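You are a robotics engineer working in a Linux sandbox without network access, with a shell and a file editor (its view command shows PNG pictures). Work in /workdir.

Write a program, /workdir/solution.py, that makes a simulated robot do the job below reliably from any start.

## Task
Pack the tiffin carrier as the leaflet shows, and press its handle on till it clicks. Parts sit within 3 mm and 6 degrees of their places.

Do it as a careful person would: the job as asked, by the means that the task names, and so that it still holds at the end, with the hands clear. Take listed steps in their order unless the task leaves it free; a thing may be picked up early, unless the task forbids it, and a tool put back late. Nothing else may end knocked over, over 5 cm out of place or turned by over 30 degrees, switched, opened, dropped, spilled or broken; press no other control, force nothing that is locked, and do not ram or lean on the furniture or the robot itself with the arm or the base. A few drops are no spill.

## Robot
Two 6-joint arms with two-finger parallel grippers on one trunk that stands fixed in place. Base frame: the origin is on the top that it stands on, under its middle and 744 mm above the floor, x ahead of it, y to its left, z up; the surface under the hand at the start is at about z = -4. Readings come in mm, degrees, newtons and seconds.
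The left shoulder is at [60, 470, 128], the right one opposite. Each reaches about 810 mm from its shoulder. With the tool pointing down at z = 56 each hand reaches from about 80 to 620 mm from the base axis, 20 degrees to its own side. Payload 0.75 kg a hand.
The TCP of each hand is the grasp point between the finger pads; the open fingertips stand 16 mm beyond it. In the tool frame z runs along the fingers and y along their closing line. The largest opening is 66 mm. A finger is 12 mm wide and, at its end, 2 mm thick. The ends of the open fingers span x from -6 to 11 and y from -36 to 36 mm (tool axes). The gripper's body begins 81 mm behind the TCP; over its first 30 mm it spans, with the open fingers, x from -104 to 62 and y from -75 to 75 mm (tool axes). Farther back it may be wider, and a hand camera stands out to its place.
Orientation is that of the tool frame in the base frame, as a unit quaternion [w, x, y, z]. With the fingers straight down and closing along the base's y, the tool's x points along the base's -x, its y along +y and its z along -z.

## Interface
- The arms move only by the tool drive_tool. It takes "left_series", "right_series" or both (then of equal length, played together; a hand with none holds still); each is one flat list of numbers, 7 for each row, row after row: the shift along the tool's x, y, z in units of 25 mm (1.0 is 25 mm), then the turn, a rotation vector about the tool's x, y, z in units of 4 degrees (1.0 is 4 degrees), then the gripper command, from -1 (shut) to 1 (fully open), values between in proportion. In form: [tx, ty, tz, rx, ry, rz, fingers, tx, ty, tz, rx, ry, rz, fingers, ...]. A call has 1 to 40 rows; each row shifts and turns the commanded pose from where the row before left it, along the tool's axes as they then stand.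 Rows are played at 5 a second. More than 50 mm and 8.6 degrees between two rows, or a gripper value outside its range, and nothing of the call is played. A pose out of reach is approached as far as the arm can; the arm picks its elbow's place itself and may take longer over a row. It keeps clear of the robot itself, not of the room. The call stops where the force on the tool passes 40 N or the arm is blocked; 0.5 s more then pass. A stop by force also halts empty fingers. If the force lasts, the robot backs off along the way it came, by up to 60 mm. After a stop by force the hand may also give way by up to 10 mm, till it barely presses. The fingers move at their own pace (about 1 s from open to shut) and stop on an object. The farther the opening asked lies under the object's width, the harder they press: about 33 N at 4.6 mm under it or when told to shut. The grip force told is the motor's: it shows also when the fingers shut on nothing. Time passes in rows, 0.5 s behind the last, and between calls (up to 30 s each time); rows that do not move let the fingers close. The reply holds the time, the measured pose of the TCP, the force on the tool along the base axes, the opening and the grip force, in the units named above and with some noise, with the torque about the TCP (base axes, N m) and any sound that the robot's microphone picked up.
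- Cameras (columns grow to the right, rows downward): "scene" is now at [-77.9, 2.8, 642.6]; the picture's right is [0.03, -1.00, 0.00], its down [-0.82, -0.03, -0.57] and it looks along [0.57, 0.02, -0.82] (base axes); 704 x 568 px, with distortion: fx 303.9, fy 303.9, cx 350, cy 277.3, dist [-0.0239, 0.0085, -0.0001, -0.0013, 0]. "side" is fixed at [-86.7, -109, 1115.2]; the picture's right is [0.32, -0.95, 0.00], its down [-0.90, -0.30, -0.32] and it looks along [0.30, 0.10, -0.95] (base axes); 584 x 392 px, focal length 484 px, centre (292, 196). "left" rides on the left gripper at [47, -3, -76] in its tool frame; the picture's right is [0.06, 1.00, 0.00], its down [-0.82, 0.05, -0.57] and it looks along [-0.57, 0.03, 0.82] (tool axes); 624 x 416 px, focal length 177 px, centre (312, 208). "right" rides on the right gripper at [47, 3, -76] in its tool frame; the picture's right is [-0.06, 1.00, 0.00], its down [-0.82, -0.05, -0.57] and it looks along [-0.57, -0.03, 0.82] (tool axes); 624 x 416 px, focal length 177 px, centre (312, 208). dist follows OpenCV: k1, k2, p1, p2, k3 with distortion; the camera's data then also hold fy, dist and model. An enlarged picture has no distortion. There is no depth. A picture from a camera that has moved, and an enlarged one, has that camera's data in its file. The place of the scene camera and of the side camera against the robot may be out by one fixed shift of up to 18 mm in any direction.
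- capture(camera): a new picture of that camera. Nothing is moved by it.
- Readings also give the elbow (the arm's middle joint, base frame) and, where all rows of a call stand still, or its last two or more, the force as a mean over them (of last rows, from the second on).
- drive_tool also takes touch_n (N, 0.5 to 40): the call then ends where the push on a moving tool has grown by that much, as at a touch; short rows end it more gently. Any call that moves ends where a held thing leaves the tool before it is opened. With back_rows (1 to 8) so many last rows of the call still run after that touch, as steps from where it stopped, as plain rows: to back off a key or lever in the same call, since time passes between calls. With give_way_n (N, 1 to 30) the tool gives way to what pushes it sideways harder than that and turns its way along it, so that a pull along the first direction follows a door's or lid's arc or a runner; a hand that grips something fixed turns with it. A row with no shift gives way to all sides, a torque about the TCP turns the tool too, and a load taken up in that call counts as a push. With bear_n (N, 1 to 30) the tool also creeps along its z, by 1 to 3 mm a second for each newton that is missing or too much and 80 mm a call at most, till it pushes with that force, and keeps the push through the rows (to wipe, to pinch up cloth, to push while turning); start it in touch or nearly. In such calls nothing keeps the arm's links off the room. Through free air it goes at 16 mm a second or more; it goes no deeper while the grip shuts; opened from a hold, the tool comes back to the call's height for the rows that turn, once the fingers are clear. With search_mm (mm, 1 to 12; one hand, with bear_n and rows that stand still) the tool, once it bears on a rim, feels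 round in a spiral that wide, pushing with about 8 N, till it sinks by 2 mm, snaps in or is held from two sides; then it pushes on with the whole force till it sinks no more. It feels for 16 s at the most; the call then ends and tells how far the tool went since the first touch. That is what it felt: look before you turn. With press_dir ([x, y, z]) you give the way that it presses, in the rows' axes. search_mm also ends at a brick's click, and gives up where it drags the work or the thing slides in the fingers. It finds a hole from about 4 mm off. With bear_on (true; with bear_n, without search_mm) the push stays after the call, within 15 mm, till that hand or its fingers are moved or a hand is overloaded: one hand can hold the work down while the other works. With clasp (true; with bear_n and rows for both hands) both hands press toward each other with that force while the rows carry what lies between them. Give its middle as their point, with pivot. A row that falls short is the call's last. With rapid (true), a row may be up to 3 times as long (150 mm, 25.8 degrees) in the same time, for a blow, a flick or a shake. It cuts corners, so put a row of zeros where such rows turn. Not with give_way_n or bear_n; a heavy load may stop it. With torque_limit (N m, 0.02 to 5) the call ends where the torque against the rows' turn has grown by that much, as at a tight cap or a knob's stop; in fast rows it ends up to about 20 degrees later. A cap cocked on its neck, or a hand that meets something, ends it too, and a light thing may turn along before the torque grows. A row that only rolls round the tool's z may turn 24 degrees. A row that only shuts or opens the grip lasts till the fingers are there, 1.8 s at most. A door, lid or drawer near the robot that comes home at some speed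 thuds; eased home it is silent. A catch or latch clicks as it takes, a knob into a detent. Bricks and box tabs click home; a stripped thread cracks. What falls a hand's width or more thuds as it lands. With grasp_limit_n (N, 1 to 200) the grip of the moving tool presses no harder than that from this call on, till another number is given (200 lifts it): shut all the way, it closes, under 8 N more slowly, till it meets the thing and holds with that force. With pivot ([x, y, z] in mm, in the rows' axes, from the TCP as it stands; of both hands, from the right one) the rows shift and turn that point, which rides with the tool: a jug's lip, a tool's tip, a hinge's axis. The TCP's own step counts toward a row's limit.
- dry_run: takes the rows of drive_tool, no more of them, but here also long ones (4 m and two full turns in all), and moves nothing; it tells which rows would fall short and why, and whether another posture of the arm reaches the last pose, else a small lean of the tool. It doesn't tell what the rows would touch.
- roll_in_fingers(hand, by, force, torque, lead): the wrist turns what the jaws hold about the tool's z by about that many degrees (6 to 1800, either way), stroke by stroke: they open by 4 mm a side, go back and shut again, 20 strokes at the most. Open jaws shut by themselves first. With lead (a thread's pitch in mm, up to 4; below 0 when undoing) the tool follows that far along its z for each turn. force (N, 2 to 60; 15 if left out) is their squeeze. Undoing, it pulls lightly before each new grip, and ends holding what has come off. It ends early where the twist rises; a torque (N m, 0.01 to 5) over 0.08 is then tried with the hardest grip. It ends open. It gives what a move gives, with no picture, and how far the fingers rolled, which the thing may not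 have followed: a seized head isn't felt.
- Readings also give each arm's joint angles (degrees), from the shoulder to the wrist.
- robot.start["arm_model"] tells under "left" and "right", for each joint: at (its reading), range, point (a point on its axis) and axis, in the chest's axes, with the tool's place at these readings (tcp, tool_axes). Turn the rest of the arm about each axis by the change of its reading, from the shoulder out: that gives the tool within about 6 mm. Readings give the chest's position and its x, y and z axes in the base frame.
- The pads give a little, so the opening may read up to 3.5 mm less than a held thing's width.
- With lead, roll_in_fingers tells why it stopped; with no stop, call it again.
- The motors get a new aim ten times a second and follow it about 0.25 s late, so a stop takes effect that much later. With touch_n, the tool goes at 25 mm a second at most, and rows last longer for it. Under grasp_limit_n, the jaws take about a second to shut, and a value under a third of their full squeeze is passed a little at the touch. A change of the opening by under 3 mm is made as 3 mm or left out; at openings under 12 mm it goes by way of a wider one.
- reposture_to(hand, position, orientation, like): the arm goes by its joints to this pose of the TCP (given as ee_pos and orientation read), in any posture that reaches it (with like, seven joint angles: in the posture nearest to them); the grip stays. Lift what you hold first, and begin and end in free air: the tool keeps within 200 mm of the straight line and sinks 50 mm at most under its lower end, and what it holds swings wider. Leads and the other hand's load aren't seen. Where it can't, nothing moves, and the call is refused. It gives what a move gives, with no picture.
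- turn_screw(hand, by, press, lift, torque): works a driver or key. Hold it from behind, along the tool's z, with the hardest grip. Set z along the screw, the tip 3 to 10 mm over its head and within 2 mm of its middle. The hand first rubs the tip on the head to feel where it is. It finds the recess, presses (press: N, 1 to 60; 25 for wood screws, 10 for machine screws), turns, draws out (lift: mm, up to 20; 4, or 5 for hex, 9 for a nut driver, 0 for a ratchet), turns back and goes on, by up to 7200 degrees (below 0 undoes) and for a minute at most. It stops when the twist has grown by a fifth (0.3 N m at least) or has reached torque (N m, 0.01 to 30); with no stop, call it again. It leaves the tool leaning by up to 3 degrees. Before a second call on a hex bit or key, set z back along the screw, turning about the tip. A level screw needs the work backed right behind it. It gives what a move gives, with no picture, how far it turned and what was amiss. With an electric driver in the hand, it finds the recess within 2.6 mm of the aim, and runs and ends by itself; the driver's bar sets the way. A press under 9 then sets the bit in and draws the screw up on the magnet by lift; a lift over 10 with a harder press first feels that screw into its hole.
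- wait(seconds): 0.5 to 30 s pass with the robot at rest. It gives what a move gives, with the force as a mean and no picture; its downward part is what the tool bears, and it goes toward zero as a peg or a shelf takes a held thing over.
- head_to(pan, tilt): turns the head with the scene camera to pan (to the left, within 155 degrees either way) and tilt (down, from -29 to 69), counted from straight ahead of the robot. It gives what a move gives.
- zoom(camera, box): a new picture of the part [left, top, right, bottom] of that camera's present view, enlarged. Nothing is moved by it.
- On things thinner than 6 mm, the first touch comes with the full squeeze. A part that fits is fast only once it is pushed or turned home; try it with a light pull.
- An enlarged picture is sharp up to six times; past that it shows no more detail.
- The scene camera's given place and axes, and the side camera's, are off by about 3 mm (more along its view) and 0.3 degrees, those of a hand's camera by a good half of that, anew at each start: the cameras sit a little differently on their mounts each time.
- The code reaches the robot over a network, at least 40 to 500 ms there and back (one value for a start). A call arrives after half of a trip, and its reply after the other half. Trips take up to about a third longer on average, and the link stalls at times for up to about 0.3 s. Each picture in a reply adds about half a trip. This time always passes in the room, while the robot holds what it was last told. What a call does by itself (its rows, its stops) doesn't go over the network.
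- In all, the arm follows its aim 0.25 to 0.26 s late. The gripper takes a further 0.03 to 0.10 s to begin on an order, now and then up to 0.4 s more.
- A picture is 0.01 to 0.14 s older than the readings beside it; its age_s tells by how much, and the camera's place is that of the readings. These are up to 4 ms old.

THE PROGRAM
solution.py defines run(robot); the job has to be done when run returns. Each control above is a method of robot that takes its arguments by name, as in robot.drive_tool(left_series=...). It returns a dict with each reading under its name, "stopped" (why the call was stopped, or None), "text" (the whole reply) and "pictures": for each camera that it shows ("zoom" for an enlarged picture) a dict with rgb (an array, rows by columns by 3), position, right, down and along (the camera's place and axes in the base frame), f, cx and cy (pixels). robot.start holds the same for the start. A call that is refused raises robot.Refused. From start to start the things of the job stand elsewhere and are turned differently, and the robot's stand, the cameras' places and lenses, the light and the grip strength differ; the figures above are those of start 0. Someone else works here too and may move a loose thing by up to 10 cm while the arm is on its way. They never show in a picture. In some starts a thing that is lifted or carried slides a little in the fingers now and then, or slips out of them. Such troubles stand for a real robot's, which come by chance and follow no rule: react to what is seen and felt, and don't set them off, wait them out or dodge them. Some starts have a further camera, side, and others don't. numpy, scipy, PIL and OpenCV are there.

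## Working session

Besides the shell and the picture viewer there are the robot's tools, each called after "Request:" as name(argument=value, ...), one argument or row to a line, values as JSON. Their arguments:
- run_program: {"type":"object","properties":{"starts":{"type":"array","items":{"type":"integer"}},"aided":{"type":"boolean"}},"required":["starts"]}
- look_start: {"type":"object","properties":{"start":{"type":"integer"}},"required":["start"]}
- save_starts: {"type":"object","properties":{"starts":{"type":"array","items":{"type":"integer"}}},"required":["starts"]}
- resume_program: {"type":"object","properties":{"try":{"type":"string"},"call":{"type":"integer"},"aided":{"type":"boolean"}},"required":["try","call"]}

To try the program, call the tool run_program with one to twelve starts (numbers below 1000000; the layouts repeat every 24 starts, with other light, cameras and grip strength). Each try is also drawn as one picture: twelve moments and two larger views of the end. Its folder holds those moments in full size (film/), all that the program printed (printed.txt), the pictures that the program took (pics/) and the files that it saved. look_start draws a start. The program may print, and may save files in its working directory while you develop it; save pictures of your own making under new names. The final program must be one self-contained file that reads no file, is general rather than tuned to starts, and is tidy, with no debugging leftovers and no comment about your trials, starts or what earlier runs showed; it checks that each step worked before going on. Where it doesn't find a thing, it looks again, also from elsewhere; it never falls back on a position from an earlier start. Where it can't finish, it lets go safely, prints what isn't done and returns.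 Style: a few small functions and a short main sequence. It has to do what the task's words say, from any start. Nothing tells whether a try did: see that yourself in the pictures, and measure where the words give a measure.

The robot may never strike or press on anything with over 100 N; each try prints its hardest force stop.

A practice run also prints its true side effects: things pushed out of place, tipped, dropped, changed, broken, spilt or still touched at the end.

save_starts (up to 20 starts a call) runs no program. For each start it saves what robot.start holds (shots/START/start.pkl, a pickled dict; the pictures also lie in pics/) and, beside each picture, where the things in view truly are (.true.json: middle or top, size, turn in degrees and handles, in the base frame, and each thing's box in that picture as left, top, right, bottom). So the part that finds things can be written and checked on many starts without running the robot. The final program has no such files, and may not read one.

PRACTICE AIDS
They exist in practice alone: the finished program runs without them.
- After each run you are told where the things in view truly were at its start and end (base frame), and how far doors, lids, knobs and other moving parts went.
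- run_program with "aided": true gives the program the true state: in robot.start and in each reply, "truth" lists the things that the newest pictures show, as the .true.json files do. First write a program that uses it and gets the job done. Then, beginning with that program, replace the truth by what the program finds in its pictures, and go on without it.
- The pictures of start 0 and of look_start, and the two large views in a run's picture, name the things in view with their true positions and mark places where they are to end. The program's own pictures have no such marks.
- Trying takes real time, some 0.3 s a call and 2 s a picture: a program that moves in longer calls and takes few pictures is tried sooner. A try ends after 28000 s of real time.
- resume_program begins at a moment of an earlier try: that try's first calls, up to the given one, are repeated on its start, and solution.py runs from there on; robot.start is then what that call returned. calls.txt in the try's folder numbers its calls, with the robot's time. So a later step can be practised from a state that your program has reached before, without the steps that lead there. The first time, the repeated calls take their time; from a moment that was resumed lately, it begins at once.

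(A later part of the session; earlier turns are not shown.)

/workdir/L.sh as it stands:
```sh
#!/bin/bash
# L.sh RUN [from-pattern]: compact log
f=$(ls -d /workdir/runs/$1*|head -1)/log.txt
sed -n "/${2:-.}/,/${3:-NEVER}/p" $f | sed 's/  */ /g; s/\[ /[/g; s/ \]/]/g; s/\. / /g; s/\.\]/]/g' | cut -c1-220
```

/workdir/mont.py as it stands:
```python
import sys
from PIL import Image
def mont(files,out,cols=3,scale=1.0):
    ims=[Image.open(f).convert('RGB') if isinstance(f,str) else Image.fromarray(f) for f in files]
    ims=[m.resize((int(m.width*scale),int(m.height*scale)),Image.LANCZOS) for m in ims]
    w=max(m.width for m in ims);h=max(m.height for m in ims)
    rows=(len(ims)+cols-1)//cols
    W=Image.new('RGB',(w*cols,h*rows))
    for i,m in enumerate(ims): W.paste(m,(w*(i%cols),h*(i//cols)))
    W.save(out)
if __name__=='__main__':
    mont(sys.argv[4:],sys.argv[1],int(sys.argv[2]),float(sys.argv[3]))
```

```bash
cd /workdir; ./L.sh 014 "CHECKPOINT" "===== handle" | grep -v "move\|hold\|mend" | cut -c1-170
```

```text
CHECKPOINT 0
#1 inspect sauce cup sup 0.66 [(138, 0.72)] 0.630954 | true [431 391 20] -52.0 0 err [7.4 1.7 -6.3] 52.0
#2 inspect pink pot sup 0.57 [(363, 0.57)] 0.6141027 | true [226 434 32] 65.0 0 err [7.5 1 -6.8] 0.0
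===== sauce cup left 0.52 lean 0.0 [0.97 0.26 38] up True
travel left [438.63 392.79 104.71] risk 0.11 [-0.01 -16.09 92.86 -0.61 103.53 -0.43] [-12.44 7.77 103.26 0.39 68.73 -27.81]
#3 sight sauce cup sup 0.72 [(107, 0.78)] [-3.32 2.93 -3.23] [-0 -0.05 0] [8.72 1.58 -8.85] [1.92 -1.26 0.48] | true [431 391 20] -52.0 0 err [10.7 -1.2 -3.1] 52.0
#4 sight sauce cup sup 0.69 [(110, 0.75)] [-0.14 -0.58 -0.25] [-0.02 -0.05 0] [8.53 1.13 -9.18] [1.87 -1.32 0.37] | true [431 391 20] -52.0 0 err [7.6 2.3 -6] 52.0
travel left [234.53 436.3 123.54] risk 0.06 [-12.22 9.09 99.16 -0.11 73.01 -27.49] [-11.82 -32.14 138.04 -0.73 74.58 -47.08]
 wide 0.57 0.58 [-0.03 -0.02 0.01]
#5 track sauce cup sup 0.57 [(90, 0.65)] | true [226 434 111] -31.0 1 err [8.6 0.7 -4.8] 51.1
#6 base pink pot sup 0.66 [(101, 0.71)] [0.82 -0.56 1.86] [-0.06 0.2 -0.36] | true [226 434 32] 65.0 0 err [8.2 0.4 -4.9] -0.3
 inhand [1.23 0.91 35.15] [0.07 -0.79 -0.29] [-0.02 0.02 -0]
 misfit [-0.23 -0.47 33.68] [-0.89 -0.42 0.42]
#7 track sauce cup sup 0.57 [(90, 0.64)] | true [227 434 102] -32.0 1 err [7.9 1.5 -5] 51.6
#8 base pink pot sup 0.65 [(96, 0.71)] [0.14 0.13 0.11] [-0.06 0.18 -0.11] | true [226 434 32] 65.0 0 err [8.3 0.5 -4.8] -0.4
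 inhand [0.69 1.02 35.62] [0.53 0.06 -0.48] [-0.02 0.03 -0]
 misfit [0.26 -0.05 24.32] [-0.36 -0.09 0.06]
#9 track sauce cup sup 0.61 [(91, 0.67)] | true [225 434 53] -32.0 1 err [9.2 1.3 -5.6] 51.2
#10 base pink pot sup 0.56 [(112, 0.6)] [0.29 0.38 -0.43] [-0.36 0.32 -0.09] | true [226 434 32] 65.0 0 err [8.4 0.7 -5.3] -0.5
 inhand [0.75 1.37 35.6] [0.03 -0.37 0.02] [-0.03 0.03 -0]
 misfit [0.17 0.57 -24.88] [0.12 -0.38 -0.21]
#11 track sauce cup sup 0.66 [(90, 0.75)] | true [227 433 33] -32.0 1 err [8.8 1.2 -6] 51.6
#12 base pink pot sup 0.61 [(92, 0.66)] [0.1 0.52 -0.01] [-0.25 0.16 -0.38] | true [226 434 32] 65.0 0 err [8.4 1.1 -5.3] -0.9
 inhand [0.95 0.78 35.62] [-0.38 0.5 -0.02] [0.02 -0.01 0]
 misfit [-0.07 -1.85 -45.27] [-0.8 -0.49 0.48]
#13 track sauce cup sup 0.77 [(102, 0.85)] | true [227 433 32] -32.0 0 err [8.5 0.5 -4.3] 51.6
#14 base pink pot sup 0.6 [(131, 0.64)] [-0.22 -0.84 0.2] [0.37 -0.46 0.54] | true [226 434 32] 65.0 0 err [8.4 0.4 -5.1] -0.4
 misfit [-0.43 -1.52 -44.75] [-0.52 0.04 -0.05]
travel left [330 470 300] risk 0.18 [-10.44 -30.66 139.52 -1.57 72.38 -45.07] [-1.2 -15.13 90.69 0.16 104.67 -1.35]
CHECKPOINT 26
#15 inspect frame sup 0.57 [(1212, 0.57)] 1 | true [380 15 124] -91.0 0 err [6.6 0.7 -2.7] 0.0
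#16 inspect pink pot sup 0.53 [(363, 0.54)] 0.6160495 | true [226 434 32] 65.0 0 err [7.8 1.2 -7.1] 0.0
===== pink pot left 0.47 lean 42.0 [39.76 -35.8 -1] up True
travel right [308.62 -142.35 375.78] risk 0.12 [-1.77 -16.46 93.72 1.12 103.22 -1.44] [49.44 -10.11 79.85 8.72 74.29 -14.04]
#17 sight frame sup 0.52 [(998, 0.51)] [6.06 -0.1 2.43] [-0.02 0.32 0.29] [9.58 1.42 1.99] [-1.82 0.58 -0.99] | true [380 15 124] -91.0 0 err [1.3 2 -4.2] 0.3
travel left [301.34 413.52 104.6] risk 0.17 [-0.84 -15.44 90.85 -0.08 104.56 -1.4] [-31.98 5.87 115.85 22.1 93.97 -150.82]
#18 sight pink pot sup 0.66 [(319, 0.67)] [-2.97 2.55 2.21] [-0.19 0.47 -0.4] [1.87 2.3 -11.6] [-0.27 2.34 0.61] | true [226 434 32] 65.0 0 err [10.5 -0.3 -8.8] -0.4
#19 sight pink pot sup 0.67 [(281, 0.67)] [0.22 -0.83 -0.05] [0.1 -0.05 0.12] [1.86 1.47 -11.69] [-0.2 2.3 0.59] | true [226 434 32] 65.0 0 err [7.6 1.8 -7] 0.2
travel left [352.26 -22.65 341.16] risk 0.1 [-27.38 -1.49 120.13 25.41 96.61 -145.62] [-64.09 23.66 43.51 13.96 72.95 -20.69]
 wide 0.2 0.43 [5.87 0.75 0.88]
#20 track pink pot sup 0.43 [(41, 0.2), (268, 0.47)] | true [381 9 315] -90.0 1 err [7.6 2.3 -1.9] 0.6
#21 base frame sup 0.6 [(335, 0.64), (221, 0.56)] [0.24 -1.2 0.15] [-0.33 -0.11 0.12] | true [380 15 124] -91.0 0 err [6.6 0.3 -2.6] 0.2
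 inhand [36.08 -41.67 -7.88] [4.8 -3.2 6.44] [-0.25 -0.14 1.5]
 misfit [-6.76 -0.72 350.68] [0.48 -1.34 1.48]
#22 track pink pot sup 0.44 [(38, 0.01), (272, 0.5)] | true [381 15 309] -91.0 1 err [8 3.1 -1.6] -0.1
#23 base frame sup 0.62 [(219, 0.68), (168, 0.59)] [-0.58 -0.3 0.39] [-0.09 0.16 -0.07] | true [380 15 124] -91.0 0 err [6.4 0.2 -2.2] 0.1
 inhand [36.42 -41.75 -10.2] [0.16 0.3 2.37] [-0.08 -0.14 -0.13]
 misfit [0.68 -0.38 344.66] [-0.36 0.35 -0.21]
#24 track pink pot sup 0.42 [(64, 0.14), (260, 0.5)] | true [379 13 254] -91.0 0 err [8 2.4 -2.5] -0.1
#25 base frame sup 0.43 [(143, 0.37), (205, 0.49)] [0.94 -0.7 0.15] [-0.18 0.13 -1.45] | true [380 15 124] -91.0 0 err [7.6 -0.2 -2.1] -1.3
 inhand [36.16 -40.97 -6.97] [-0.75 -0.43 -2.9] [0.22 -0.24 -0.15]
 misfit [-1.64 2.55 288.5] [-0.41 -0.19 1.29]
 wide 0.4 0.39 [-0.04 -0.04 0.02]
#26 track pink pot sup 0.4 [(77, 0.06), (258, 0.51)] | true [382 15 257] -93.0 1 err [7.8 2.2 -2.5] 0.6
#27 base frame sup 0.46 [(195, 0.41), (215, 0.53)] [-0.26 0.05 -0.11] [-0.02 0.13 -0.23] | true [380 15 124] -91.0 0 err [7.7 -0.1 -2.2] -1.6
 inhand [36.64 -41.35 -9.46] [0.22 0.77 2.52] [-0.33 -0.34 0.31]
 misfit [0.31 0.01 291.7] [-0.05 0.19 0.12]
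#28 track pink pot sup 0.42 [(98, 0.26), (239, 0.51)] | true [381 14 214] -93.0 1 err [6.6 1.2 -1.5] 0.6
#29 base frame sup 0.35 [(264, 0.39), (321, 0.33)] [0.8 1.61 -0.7] [0.37 -0.31 0.32] | true [381 15 124] -92.0 0 err [6.7 0.7 -2.9] -0.3
 inhand [35.16 -40.52 -6.95] [-0.92 -1.56 -2.09] [0.02 -0.49 -0.09]
 misfit [-1.03 1.21 250.33] [-0.34 0.72 -0.18]
#30 track pink pot sup 0.43 [(92, 0.23), (245, 0.52)] | true [382 15 215] -93.0 0 err [6.7 1.7 -2.2] 0.9
#31 base frame sup 0.39 [(281, 0.44), (312, 0.37)] [0.26 0.75 0.41] [0.16 -0.19 0.41] | true [381 15 124] -92.0 0 err [6.6 1.1 -2.4] 0.1
 inhand [35.45 -40.24 -6.68] [-0.27 0.32 -0.36] [-0.22 -0.04 -0.01]
 misfit [0.16 -0.69 250.28] [0.4 0.23 -0.28]
#32 track pink pot sup 0.46 [(98, 0.26), (235, 0.56)] | true [381 16 190] -92.0 0 err [6.8 1 -2.1] 0.1
#33 base frame sup 0.42 [(334, 0.52), (364, 0.35)] [-0.08 0.45 -0.17] [-0.02 0.08 -0.56] | true [381 16 124] -92.0 0 err [6.7 0.6 -2.6] -0.4
 inhand [35.42 -40.02 -6.87] [-0.01 -0.27 0.06] [-0.08 0.11 -0.34]
 misfit [-0.1 0.51 225.51] [-0.06 -0.11 0.49]
#34 track pink pot sup 0.5 [(100, 0.28), (231, 0.61)] | true [382 14 177] -93.0 0 err [6.6 1.4 -2.4] 0.4
#35 base frame sup 0.47 [(334, 0.55), (353, 0.42)] [-0.11 0.16 -0.05] [0.02 0.03 -0.01] | true [381 16 124] -92.0 0 err [6.6 0.7 -2.7] -0.4
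 inhand [35.47 -40.05 -6.5] [0.13 -0.1 -0.27] [0.08 -0.07 -0.18]
 misfit [-1.55 -0.47 212.26] [-0.1 0.26 -0.19]
 wide 0.41 0.41 [0.02 -0.01 -0.01]
#36 track pink pot sup 0.41 [(175, 0.31), (331, 0.47)] | true [382 14 177] -93.0 0 err [6.5 1.7 -2.8] 0.3
#37 base frame sup 0.46 [(516, 0.51), (366, 0.43)] [0.03 -0.07 -0.07] [-0.01 -0.01 0.05] | true [381 16 124] -92.0 0 err [6.6 0.7 -2.7] -0.4
 misfit [-1.59 -0.94 211.93] [0.97 -0.5 -0.29]
travel left [330 470 300] risk 0.16 [-65.02 7.85 84.37 15.52 48.76 -25.74] [-1.49 -15.01 91.01 0.17 103.81 -1.38]
travel right [330 -470 300] risk 0.15 [50.47 -10.4 80.32 7.05 74.24 -12.81] [-0.07 -18.16 95.19 -0.37 102.74 -0.29]
CHECKPOINT 79
#38 inspect frame sup 0.53 [(1349, 0.54)] 1 | true [381 16 124] -92.0 0 err [5.9 0.7 -3] -1.5
#39 inspect lid sup 0.82 [(163, 0.87)] 0.9032759 | true [165 -149 18] -111.0 8 err [5 0.7 -1.4] -68.8
===== lid right 0.48 lean 50.0 [1.98 -3.42 33.62] up True
travel left [322.86 178.69 375.48] risk 0.12 [0.4 -14.94 91.4 -1.51 103.82 -0.11] [-40.22 -9.87 79 -16.91 77.59 27.01]
#40 sight frame sup 0.66 [(1089, 0.66)] [5.99 -3.19 0.66] [0.41 -0.3 0.74] [8.86 -2.7 -1.35] [0.63 -2.19 1.12] | true [381 16 124] -92.0 0 err [1.3 5.8 -4.5] -0.7
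travel right [195.69 -189.33 84.73] risk 0.11 [-0.65 -17.21 94.83 0.42 102.59 -1.22] [40.75 -5.83 137.71 54.12 54.6 -113.97]
#41 sight lid sup 0.65 [(153, 0.69)] [-6.59 1.59 -2.71] [0.53 0.09 -0.6] [7.06 6.88 3.51] [0.17 -1.36 -1.32] | true [165 -149 18] -111.0 8 err [10.8 -1.2 1.3] -68.9
#42 sight lid sup 0.59 [(153, 0.62)] [0.03 -0.13 -0.33] [-0 -0.26 0.01] [7.54 7.07 3.02] [0.22 -1.61 -1.2] | true [165 -149 18] -111.0 8 err [5 0.7 -1.2] -68.8
travel right [383.64 15.57 318.4] risk 0.16 [44.65 -6.82 135.49 62.4 56.62 -114.36] [70.62 32.27 38.52 -44.22 84.11 58.65]
 wide 0.39 0.39 [2.34 -3.05 -2.97]
#43 track lid sup 0.39 [(13, 0.16), (77, 0.49)] | true [383 13 302] 135.0 0 err [4.7 3.9 -2.4] -68.6
#44 base frame sup 0.56 [(428, 0.49), (271, 0.7)] [0.46 -0.68 -0.05] [-0.15 -0.11 -0.04] | true [381 16 124] -92.0 0 err [6.1 0.4 -3.1] -1.6
 inhand [1.47 -3.11 34.71] [0.37 -1.73 0.24] [0.99 -0.24 -0]
 misfit [-0.83 -0.94 291.18] [0.25 -0.89 -0.03]
#45 track lid sup 0.46 [(12, 0.23), (77, 0.58)] | true [382 14 294] 135.0 1 err [6.1 1.3 -3] -68.7
#46 base frame sup 0.55 [(395, 0.45), (235, 0.72)] [0.67 0.05 -0.06] [0.03 -0.19 -0.18] | true [381 16 124] -92.0 0 err [6.4 0.4 -3.1] -1.7
 inhand [0.16 -5.63 35.74] [1.57 -2.77 -1] [-0.89 0.34 -0]
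 misfit [-2.72 -1.71 282.64] [0.52 0.92 0.09]
#47 track lid sup 0.58 [(10, 0.39), (79, 0.7)] | true [380 16 298] 135.0 1 err [6.4 0.9 -3.1] -68.7
#48 base frame sup 0.55 [(404, 0.46), (226, 0.72)] [0.06 -0.07 0.01] [-0.03 -0.01 0.03] | true [381 16 124] -92.0 0 err [6.4 0.4 -3.1] -1.7
 inhand [-0.29 -6.33 36.19] [0.59 -0.76 -0.42] [-0.11 -0.2 -0]
 misfit [-1 -0.12 286.5] [-0.15 -0.34 -0.01]
#49 track lid sup 0.7 [(72, 0.82)] | true [380 17 233] 135.0 1 err [6.1 1.5 -4.9] -68.9
#50 base frame sup 0.45 [(343, 0.45), (325, 0.49)] [-0.17 0.75 0.24] [0.16 0.01 -0.06] | true [381 16 124] -92.0 0 err [6.2 0.7 -2.9] -1.8
 inhand [1.29 -4.42 37.17] [-0.44 1.39 -0.88] [-1.26 -1.04 0.01]
 misfit [0.58 0.34 219.53] [-1.1 1.44 -0.06]
#51 track lid sup 0.66 [(6, 0.83), (74, 0.76)] | true [381 16 236] 136.0 1 err [5.6 1.9 -5.1] -69.4
#52 base frame sup 0.45 [(375, 0.44), (327, 0.49)] [0.24 0.03 -0.32] [0.05 -0.05 -0.02] | true [381 16 124] -92.0 0 err [6.4 0.7 -3.2] -1.8
 inhand [1.35 -4.85 37.26] [0.5 -0.26 -0.06] [-0.22 -0.12 -0]
 misfit [0.43 -0 222.63] [-0.31 0.48 0.45]
#53 track lid sup 0.72 [(4, 0.97), (72, 0.81)] | true [381 15 218] 135.0 2 err [6.1 1.6 -4.5] -68.9
#54 base frame sup 0.47 [(434, 0.43), (315, 0.56)] [-0.28 0.12 0.49] [0.01 0.07 0.06] | true [381 16 124] -92.0 0 err [6.3 0.8 -2.7] -1.7
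 inhand [1.31 -4.33 36.98] [-0.55 0.37 0.26] [0.32 0.08 0]
 misfit [-0.52 -0.36 204.71] [-0.04 -0.5 -0.16]
#55 track lid sup 0.62 [(159, 0.66)] | true [381 15 216] 135.0 0 err [5.1 3.3 -2.2] -68.9
#56 base frame sup 0.5 [(335, 0.45), (335, 0.57)] [-0.18 -0.24 0.38] [-0.15 0.07 0.32] | true [381 16 124] -92.0 0 err [6.2 0.9 -2.3] -1.4
 misfit [0.41 0.82 204.65] [-0.09 0.77 -0.48]
travel left [330 470 300] risk 0.17 [-41.47 -10.08 79.48 -15.29 77.73 26.28] [-1.16 -15.97 92.08 0.52 104.01 -1.63]
travel right [330 -470 300] risk 0.16 [76.36 23.65 60.67 -46.85 78.35 74.17] [-0.8 -16.66 93.21 0.1 103.41 -0.47]
CHECKPOINT 120
#57 inspect frame sup 0.47 [(1335, 0.46)] 1 | true [381 16 124] -92.0 0 err [1.4 -0.2 2.1] -0.5
#58 inspect handle sup 0.82 [(300, 0.83)] 0.69802684 | true [258 221 32] -5.0 0 err [5.8 -0.1 -3.3] -0.4
===== handle left 0.32 lean 45.0 [0.71 -0 50.12] up True
```

```bash
cd /workdir; ./L.sh 014 "===== handle" | cut -c1-170
```

```text
===== handle left 0.32 lean 45.0 [0.71 -0 50.12] up True
travel right [303.38 -139.47 380.63] risk 0.12 [-3.36 -16.13 93.19 2.14 102.99 -2.81] [50.59 -10.17 78.91 7.5 74.95 -11.22]
#59 sight frame sup 0.52 [(1084, 0.52)] [-5.28 -2.99 3.26] [0.4 -0.84 -0.03] [-2.26 -0.57 2.35] [-0.88 -0.46 -1.56] | true [381 16 124] -92.0 0 err [3.1 0.5 -3.8] -0.3
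 mend right [-0.33 -0.15 -0.46 1.53 1.04 -1.9] [2 0.14 -0.29] [0.48 -0.63 -0.29]
travel left [214.26 226.21 100.08] risk 0.12 [-0.53 -15.47 91.69 -0.53 103.89 -1.13] [-87.54 -11.24 139.66 54.3 58.95 -115.78]
#60 sight handle sup 0.8 [(180, 0.85)] [-0.14 0.28 1.89] [-0.13 0.2 -0.77] [1.15 -0.87 -7.96] [1.29 1.86 0.08] | true [258 221 32] -5.0 0 err [6.2 -0.4 -5] -1.1
 mend left [0.26 0.28 -0.22 -1.15 -1.82 0.94] [4.4 3.31 -3.37] [0.35 0.14 -0.15]
 move left [-1.11 -0.53 -0.59] [-0.13 0.02 0.21] [-0.29 0.19 -0.06 -0.08 0.16 -0.48] [-0.9, -2.2, 4.7]
#61 sight handle sup 0.76 [(158, 0.83)] [-0.79 -0.07 0.34] [0.02 0.12 -0.03] [0.45 -0.49 -7.7] [1.23 1.98 -0.09] | true [258 221 32] -5.0 0 err [6.7 -0 -3.6] -0.4
 mend left [0.24 0.24 -0.18 -1.13 -1.83 0.9] [3.7 3.21 -3.1] [0.33 0.27 -0.16]
 move left [-0.44 0.24 -1.49] [0.38 0.25 -0.06] [0.01 0.24 -0.07 -0.33 -0.05 0.42] [-0.7, -0.8, 4.3]
 hold 16.1 31.3 471.5
 move left [-1.04 0.48 -2.43] [0.45 0.42 -0.12] [-0.01 0.21 0.09 -0.42 -0.07 0.4] [1.3, 0.1, -8.4]
 hold 16.1 30.6 474.6
travel left [380.19 16.72 337.14] risk 0.06 [-76.35 -12.7 134.24 53.48 56.1 -100.88] [-44.69 21.2 50.27 -31.74 76.18 46.97]
 hold 16.1 31.3 481.8
 wide 0.52 0.6 [-5.51 -1.1 4.17]
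#62 track handle sup 0.6 [(282, 0.56), (279, 0.65)] | true [373 11 318] -92.0 1 err [-0.6 1.3 2.5] 0.0
#63 base frame sup 0.39 [(385, 0.29), (428, 0.47)] [0.74 -0.54 0.23] [-0.06 -0.25 -0] | true [381 16 124] -92.0 0 err [1.6 -0.6 2.3] -0.5
 inhand [4.76 -9.76 42.53] [-8.37 -3.91 5.77] [-0.33 -1.21 0.61]
 misfit [-3.64 6.3 296.32] [-0.51 -0.08 0.49]
 move left [-0.09 -0.46 2.15] [-0.43 -0.21 0.11] [-0.02 -0.2 0.1 -0.14 -0.38 0.05] [1.9, -2.9, 4.4]
 move left [-0.48 0.77 -2.53] [0.38 0.35 0.04] [0.01 -0.04 0.39 0.06 0.13 -0.11] [-9.2, 7.4, -6.6]
 move left [0.69 0.2 0.71] [0.03 -0.25 -0.15] [0.05 0.14 -0.38 0.09 0.21 0.17] [-5.0, 4.7, -2.5]
 hold 16.1 31.3 486.9
#64 track handle sup 0.49 [(283, 0.47), (279, 0.5)] | true [380 15 305] -93.0 1 err [0.2 2.3 1.9] 0.6
#65 base frame sup 0.35 [(399, 0.28), (401, 0.41)] [-0.16 0.05 0.02] [0.06 0.01 -0.01] | true [381 16 124] -92.0 0 err [1.4 -0.6 2.4] -0.5
 inhand [3.43 -9.71 43.6] [0.05 1.66 -1.08] [0.5 0.13 0.28]
 misfit [2.17 -0.92 282.55] [-0.1 -0.48 0.13]
 move left [1.26 0.33 -1.88] [0.19 0.03 0.26] [0.05 0.05 0.2 0.2 -0.18 -0.09] [4.8, -5.2, 6.9]
 move left [-1.16 -0.18 0.74] [-0.06 0.04 -0.35] [-0.02 0.02 -0.15 -0.2 0.26 0.19] [-9.1, 9.5, -10.0]
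 move left [-0.47 -0.64 3.29] [-0.43 -0.12 0.07] [-0.04 -0.09 -0.31 -0.15 -0.08 -0.15] [-1.8, 2.8, -0.9]
 hold 16.1 31.4 490.8
#66 track handle sup 0.53 [(284, 0.52), (282, 0.55)] | true [379 12 309] -93.0 1 err [-1.1 1.3 2.3] 0.2
#67 base frame sup 0.36 [(391, 0.3), (388, 0.42)] [0.17 -0.31 0.29] [-0 -0.08 -0.05] | true [381 16 124] -92.0 0 err [1.4 -1 2.6] -0.5
 inhand [4.86 -10.5 42.92] [-0.84 -1.56 0.69] [-0.3 -0.07 -0.32]
 misfit [-2.28 0.82 286.71] [-0.14 0.72 -0.19]
 move left [0.27 -0.18 -1.92] [0.08 0.07 0.07] [-0.01 -0.01 0.36 0.01 -0.24 0.08] [0.0, 0.7, 0.5]
 move left [0.63 0.78 -1.54] [0.44 0.06 0.05] [0.03 0.15 -0.14 0.31 0.31 -0.14] [-11.1, 10.0, -11.0]
 move left [1.16 -0.25 0.51] [-0.18 -0.12 0.23] [0.05 0.03 -0.06 0.02 -0.25 -0.06] [5.1, -5.0, 1.2]
 hold 16.1 30.9 494.8
#68 track handle sup 0.5 [(284, 0.43), (282, 0.58)] | true [381 14 305] -92.0 1 err [-1 0.8 3.1] -0.5
#69 base frame sup 0.37 [(398, 0.29), (410, 0.43)] [0.17 -0.51 0.1] [-0.18 -0.01 0.06] | true [381 16 124] -92.0 0 err [1.6 -1.1 2.7] -0.5
 inhand [4.88 -10.66 42.91] [-0.13 0.02 -0] [-0 -0.05 -0.2]
 misfit [-0.74 -1.06 283.38] [-0.16 -0 -0.03]
 move left [-0.26 -0.61 -3.21] [0.27 0.39 -0.16] [-0.02 0.26 0.1 -0.12 0.15 0.04] [15.1, -13.0, 8.5]
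 move left [-0.27 -0.79 -0.07] [-0.1 0.19 -0.25] [0.02 0.24 -0.32 -0.29 0.23 0.09] [-2.2, 2.0, -7.4]
 move left [1 0.5 0.43] [0.17 -0.5 0.02] [-0.02 -0 -0.18 0.43 -0 0.11] [13.4, -12.4, 6.5]
 hold 16.1 31.0 499.0
#70 track handle sup 0.53 [(284, 0.58), (279, 0.46)] | true [381 15 306] -92.0 1 err [0.5 2.7 1.5] 0.2
#71 base frame sup 0.37 [(400, 0.31), (408, 0.43)] [0.2 -0.61 0.23] [-0.09 -0.08 -0.04] | true [381 16 124] -92.0 0 err [1.6 -1.5 3] -0.5
 inhand [3.27 -9.38 43.48] [1.28 1.62 -0.52] [0.22 0.15 0.68]
 misfit [2.55 -2.71 282.54] [-0.25 -0.51 0.73]
 move left [0.2 -0.41 0.29] [-0.18 0.14 0.17] [0.02 0.01 0.02 -0.15 -0.15 -0.14] [14.3, -13.0, 7.5]
 hold 16.1 30.9 501.2
#72 track handle sup 0.49 [(283, 0.48), (270, 0.5)] | true [379 12 289] -93.0 1 err [-0.8 1.1 3.1] 0.1
#73 base frame sup 0.39 [(415, 0.36), (349, 0.4)] [-0.01 0.23 0.16] [0.07 -0 -0.11] | true [381 16 124] -92.0 0 err [1.6 -1.4 3.1] -0.6
 inhand [5.16 -10.51 42.66] [-1.08 -2.03 0.81] [-0.4 -0.27 -0.58]
 misfit [-2.57 0.82 266.98] [-0.14 0.64 -0.29]
 move left [-1.02 -0.44 -0.7] [-0.2 0.29 0.04] [-0.03 -0.16 0.48 -0.33 -0.29 0.03] [-3.8, 2.9, -8.8]
 move left [-0.56 0.44 -0.11] [0.07 -0.01 -0.02] [-0.02 -0.14 0.2 0.05 -0.01 0.02] [-8.6, 7.8, -9.3]
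 move left [-0.56 0.44 0.19] [0.04 -0.04 -0.1] [-0.01 -0.12 0.12 0.01 0.06 0.09] [-4.9, 4.8, -4.9]
 hold 16.1 31.0 505.1
#74 track handle sup 0.48 [(282, 0.46), (268, 0.51)] | true [379 15 289] -93.0 1 err [-0.4 0.8 2.4] 0.1
#75 base frame sup 0.38 [(417, 0.35), (348, 0.4)] [0 0.26 0.1] [0.07 0.01 -0.03] | true [381 16 124] -92.0 0 err [1.6 -1.3 3.2] -0.7
 inhand [5.11 -10.52 42.56] [-0.03 0.14 0.1] [0.08 0.02 -0.13]
 misfit [0.65 0.64 266.19] [-0.02 -0.05 -0.21]
 move left [-0.35 0.02 3.12] [-0.18 -0.18 0.03] [-0.03 -0.09 -0.39 0.06 0.15 -0.19] [-9.5, 8.1, -7.0]
 move left [1.16 0.35 3.23] [-0.29 -0.43 0.05] [0.09 -0.05 -0.43 0.06 0 0.07] [1.1, -1.6, 3.4]
 move left [0.01 0.41 -2.43] [0.2 0.17 0.07] [0.02 -0.05 0.46 0.02 -0.15 0.04] [5.0, -3.7, 4.3]
 hold 16.1 31.2 509.1
#76 track handle sup 0.49 [(284, 0.45), (268, 0.53)] | true [380 15 286] -92.0 1 err [-0.8 0.6 2.5] -0.5
#77 base frame sup 0.38 [(413, 0.36), (342, 0.4)] [0 0.12 -0.16] [-0 0.01 -0.02] | true [381 16 124] -92.0 0 err [1.6 -1.2 3.1] -0.7
 inhand [5.13 -10.53 42.84] [-0.03 -0.02 -0.27] [0.02 0.05 0.13]
 misfit [0.38 0.28 263.48] [0.22 -0.21 0.22]
 move left [-0.01 -0.28 3.96] [-0.27 -0.06 0.19] [-0.02 -0.07 -0.52 0.03 0.17 -0.43] [13.0, -10.9, 7.8]
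 hold 16.1 31.2 512.1
#78 track handle sup 0.51 [(276, 0.41), (250, 0.64)] | true [381 15 267] -92.0 2 err [-2.1 -0.4 4.1] -0.0
#79 base frame sup 0.37 [(432, 0.32), (361, 0.42)] [0.41 1.2 -0.93] [0.1 0.05 -0.13] | true [381 16 124] -92.0 0 err [2.1 -0.2 2.1] -0.8
 inhand [5.84 -11.57 40.91] [-0.68 0.76 1.62] [2.08 -0.55 0.48]
 misfit [-0.62 1.07 247.04] [-0.57 -1.76 0.76]
 move left [-1.36 -0.26 8.35] [-1.22 -0.39 0.23] [0 -0.79 0.2 -0.67 -0.58 0.11] [13.0, -12.2, 11.1]
 hold 16.1 31.0 514.5
#80 track handle sup 0.48 [(267, 0.47), (245, 0.53)] | true [381 16 266] -93.0 0 err [-1.7 0.1 3.8] 0.4
#81 base frame sup 0.37 [(426, 0.32), (357, 0.43)] [0.12 0.11 -0.14] [-0.02 -0.01 -0.07] | true [381 16 124] -92.0 0 err [2.2 -0 2] -0.9
 inhand [5.43 -11.31 41.17] [-0.43 1.36 -0.2] [1.35 0.98 -0.03]
 misfit [-0.12 1.37 245.86] [0.61 -0.13 0.28]
 move left [-1.01 0.23 7.96] [-0.64 -0.32 0.03] [0 -0.47 -0.51 -0.14 0.21 -0.26] [12.1, -12.0, 14.5]
 hold 16.1 30.9 516.6
#82 track handle sup 0.49 [(271, 0.45), (245, 0.58)] | true [381 16 266] -93.0 0 err [-1.6 0.2 3.7] 0.3
#83 base frame sup 0.37 [(429, 0.32), (361, 0.42)] [0.01 0.04 -0.04] [-0.01 -0.01 0.01] | true [381 16 124] -92.0 0 err [2.2 0.1 2] -0.9
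 inhand [5.7 -11.32 41.02] [-0.64 0.37 0.24] [0.92 0.89 0.18]
 misfit [-0.02 1.21 245.76] [0.59 -0.26 0.2]
 move left [-0.65 -0.07 7.97] [-0.64 -0.41 -0.18] [0.04 -0.31 -0.74 -0.19 0.38 -0.05] [9.4, -6.8, 16.2]
 hold 16.1 31.0 518.8
#84 track handle sup 0.49 [(268, 0.48), (245, 0.53)] | true [381 16 266] -93.0 0 err [-1.2 0.1 3.4] 0.1
#85 base frame sup 0.37 [(431, 0.32), (360, 0.42)] [-0.03 0.02 0] [0.03 0 0.01] | true [381 16 124] -92.0 0 err [2.2 0 2] -0.9
 inhand [5.86 -11.22 41.14] [-0.67 0.39 0.02] [0.81 1.09 0.13]
 misfit [-0.06 0.87 245.49] [0.68 -0.1 -0.06]
 move left [-0.96 0.49 4.96] [-0.77 -0.44 0.24] [-0.01 -0.72 0.5 -0.38 -0.65 0.25] [11.6, -9.9, 18.8]
 hold 14.8 31.1 521.1
#86 track handle sup 0.52 [(262, 0.49), (243, 0.58)] | true [381 16 266] -93.0 0 err [-1.4 0.5 3.3] 0.2
#87 base frame sup 0.37 [(448, 0.34), (371, 0.4)] [-0.03 -0.02 0.22] [-0.02 -0.04 0.08] | true [381 16 124] -92.0 0 err [2.1 0 2.2] -0.8
 inhand [6.01 -11.03 38.38] [-0.6 0.39 2.88] [0.7 1.02 -0.21]
 misfit [0.14 0.89 245.14] [0.61 0.07 -0.04]
 move left [-0.02 0.25 4.69] [-0.5 -0.15 0.07] [0.08 -0.27 -0.24 -0.25 0.05 -0.04] [9.4, -7.1, 20.2]
 hold 14.1 31.1 523.3
#88 track handle sup 0.52 [(255, 0.48), (240, 0.6)] | true [381 16 266] -93.0 0 err [-1.3 0.4 3.2] 0.2
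#89 base frame sup 0.36 [(443, 0.33), (365, 0.4)] [0.19 0.09 -0] [0.01 -0.06 0.03] | true [381 16 124] -92.0 0 err [2.1 0.1 2.2] -0.8
 inhand [6.16 -11.44 35.64] [-0.95 0.24 2.83] [0.53 0.75 -0.06]
 misfit [0.04 0.65 245.06] [0.66 0.01 -0.01]
 TEXT heard: snap
 move left [-0.26 0.15 6.24] [-0.81 -0.6 0.17] [0.01 -0.59 0.1 -0.34 -0.48 0.26] [11.8, -10.2, 22.3]
 hold 13.9 31.4 525.5
#90 track handle sup 0.54 [(235, 0.51), (226, 0.6)] | true [381 16 265] -93.0 0 err [-1.5 0.4 3.5] 0.7
#91 base frame sup 0.36 [(428, 0.32), (355, 0.41)] [-0.2 0.12 0.07] [0 -0.01 -0.05] | true [381 16 124] -92.0 0 err [1.9 0.2 2.2] -0.8
 inhand [6.17 -11.89 35.05] [-1.1 0.58 0.68] [0.98 1.06 0.27]
 misfit [0.04 0.59 244.33] [0.47 -0.16 0.49]
 move left [0.03 -0.18 5.62] [-0.56 -0.14 0.34] [-0.01 -0.34 -0.28 -0.09 -0.14 -0.42] [11.5, -8.6, 29.7]
 hold 13.9 31.3 527.6
#92 track handle sup 0.52 [(238, 0.52), (239, 0.56)] | true [381 16 265] -93.0 0 err [-1.3 0.1 3.5] 0.7
#93 base frame sup 0.36 [(435, 0.32), (363, 0.4)] [0.02 0.07 -0.13] [0.03 0.02 0.05] | true [381 16 124] -92.0 0 err [2 0.2 2.1] -0.8
 inhand [6.28 -12.2 33.94] [-0.72 0.41 1.15] [0.87 0.66 0.13]
 misfit [-0.17 0.51 244.44] [0.51 -0.27 0.42]
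 move left [-0.04 0.03 4.09] [-0.44 -0.07 -0.17] [0.12 -0.11 -0.39 -0.35 0.32 0.13] [10.7, -11.8, 29.5]
 hold 13.5 30.0 529.8
#94 track handle sup 0.49 [(229, 0.46), (224, 0.55)] | true [381 16 265] -93.0 0 err [-1.7 0.7 3.8] 1.1
#95 base frame sup 0.36 [(433, 0.31), (373, 0.4)] [-0.23 -0.19 0.18] [-0.04 0.01 -0.03] | true [381 16 124] -92.0 0 err [1.8 0.1 2.3] -0.8
 inhand [5.81 -12.92 30.89] [-0.93 0.87 3.05] [1.02 0.48 0.99]
 misfit [0.64 0.64 244.51] [0.42 -0.62 0.84]
 move left [0.07 0.79 1.87] [0.04 -0.41 0.2] [-0.05 -0.32 0.09 0.39 -0.23 -0.18] [4.9, -3.8, 28.7]
 hold 11.8 31.1 532.0
#96 track handle sup 0.54 [(222, 0.62), (222, 0.5)] | true [381 16 265] -93.0 0 err [-1.2 1.9 3.4] 1.4
#97 base frame sup 0.36 [(435, 0.31), (371, 0.41)] [0.09 0.02 -0.1] [-0 -0.03 0.01] | true [381 16 124] -92.0 0 err [1.8 0.2 2.2] -0.8
 inhand [4.79 -13.17 26.13] [-0.65 1.22 4.87] [0.87 0.82 0.99]
 misfit [1.93 0.25 244.26] [0.49 -0.92 1.16]
 move left [0.67 1.55 -0.15] [0.07 0.55 0.31] [0.21 -0.05 0.06 -0.03 0.24 -0.48] [4.5, -2.3, 30.5]
 hold 10.1 31.2 534.2
TROUBLE the handle is not between the fingers
 move left [3.76 -3.37 -54.88] [5.28 1.79 -1.63] [-0.4 3.64 2.3 1.77 0.15 2.01] [-11.1, 9.4, -8.4]
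travel left [260.12 234.23 111.33] risk 2.0 [-41.44 19.7 69.92 -42.63 62.1 69.13] [-81.8 -8.74 141.65 68.69 59.49 -114.57]
```

View /workdir/runs/014_start1/film.png

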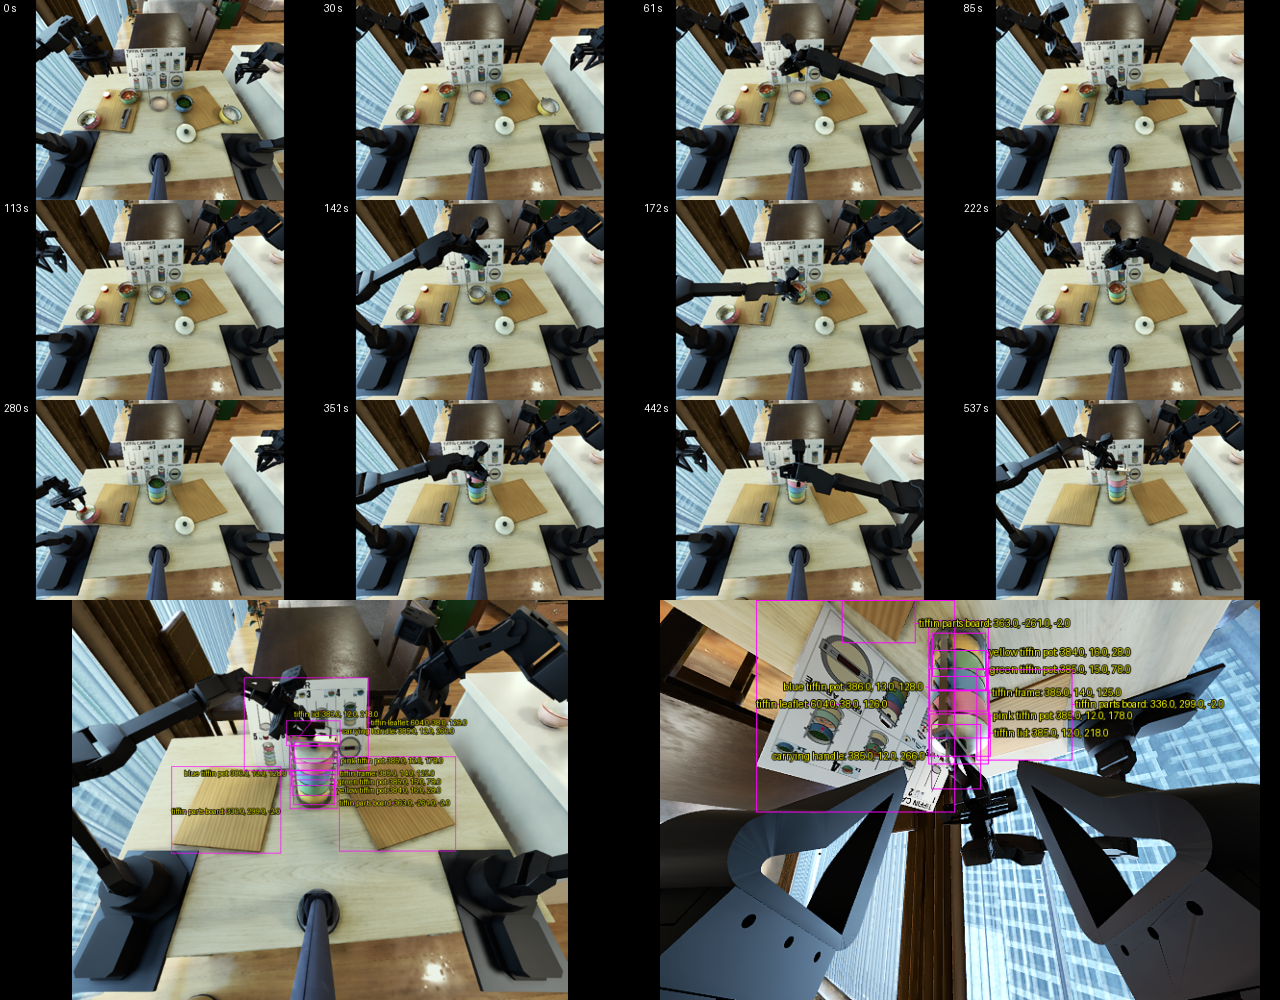

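```bash
cd /workdir
cd runs/014_start1;  python3 /workdir/mont.py /workdir/pics/m.png 2 0.75 ov_025.jpg ov_024.jpg ov_029.jpg ov_045.jpg ov_064.jpg ov_065.jpg ov_057.jpg ov_059.jpg
```

```text
(no output)
```

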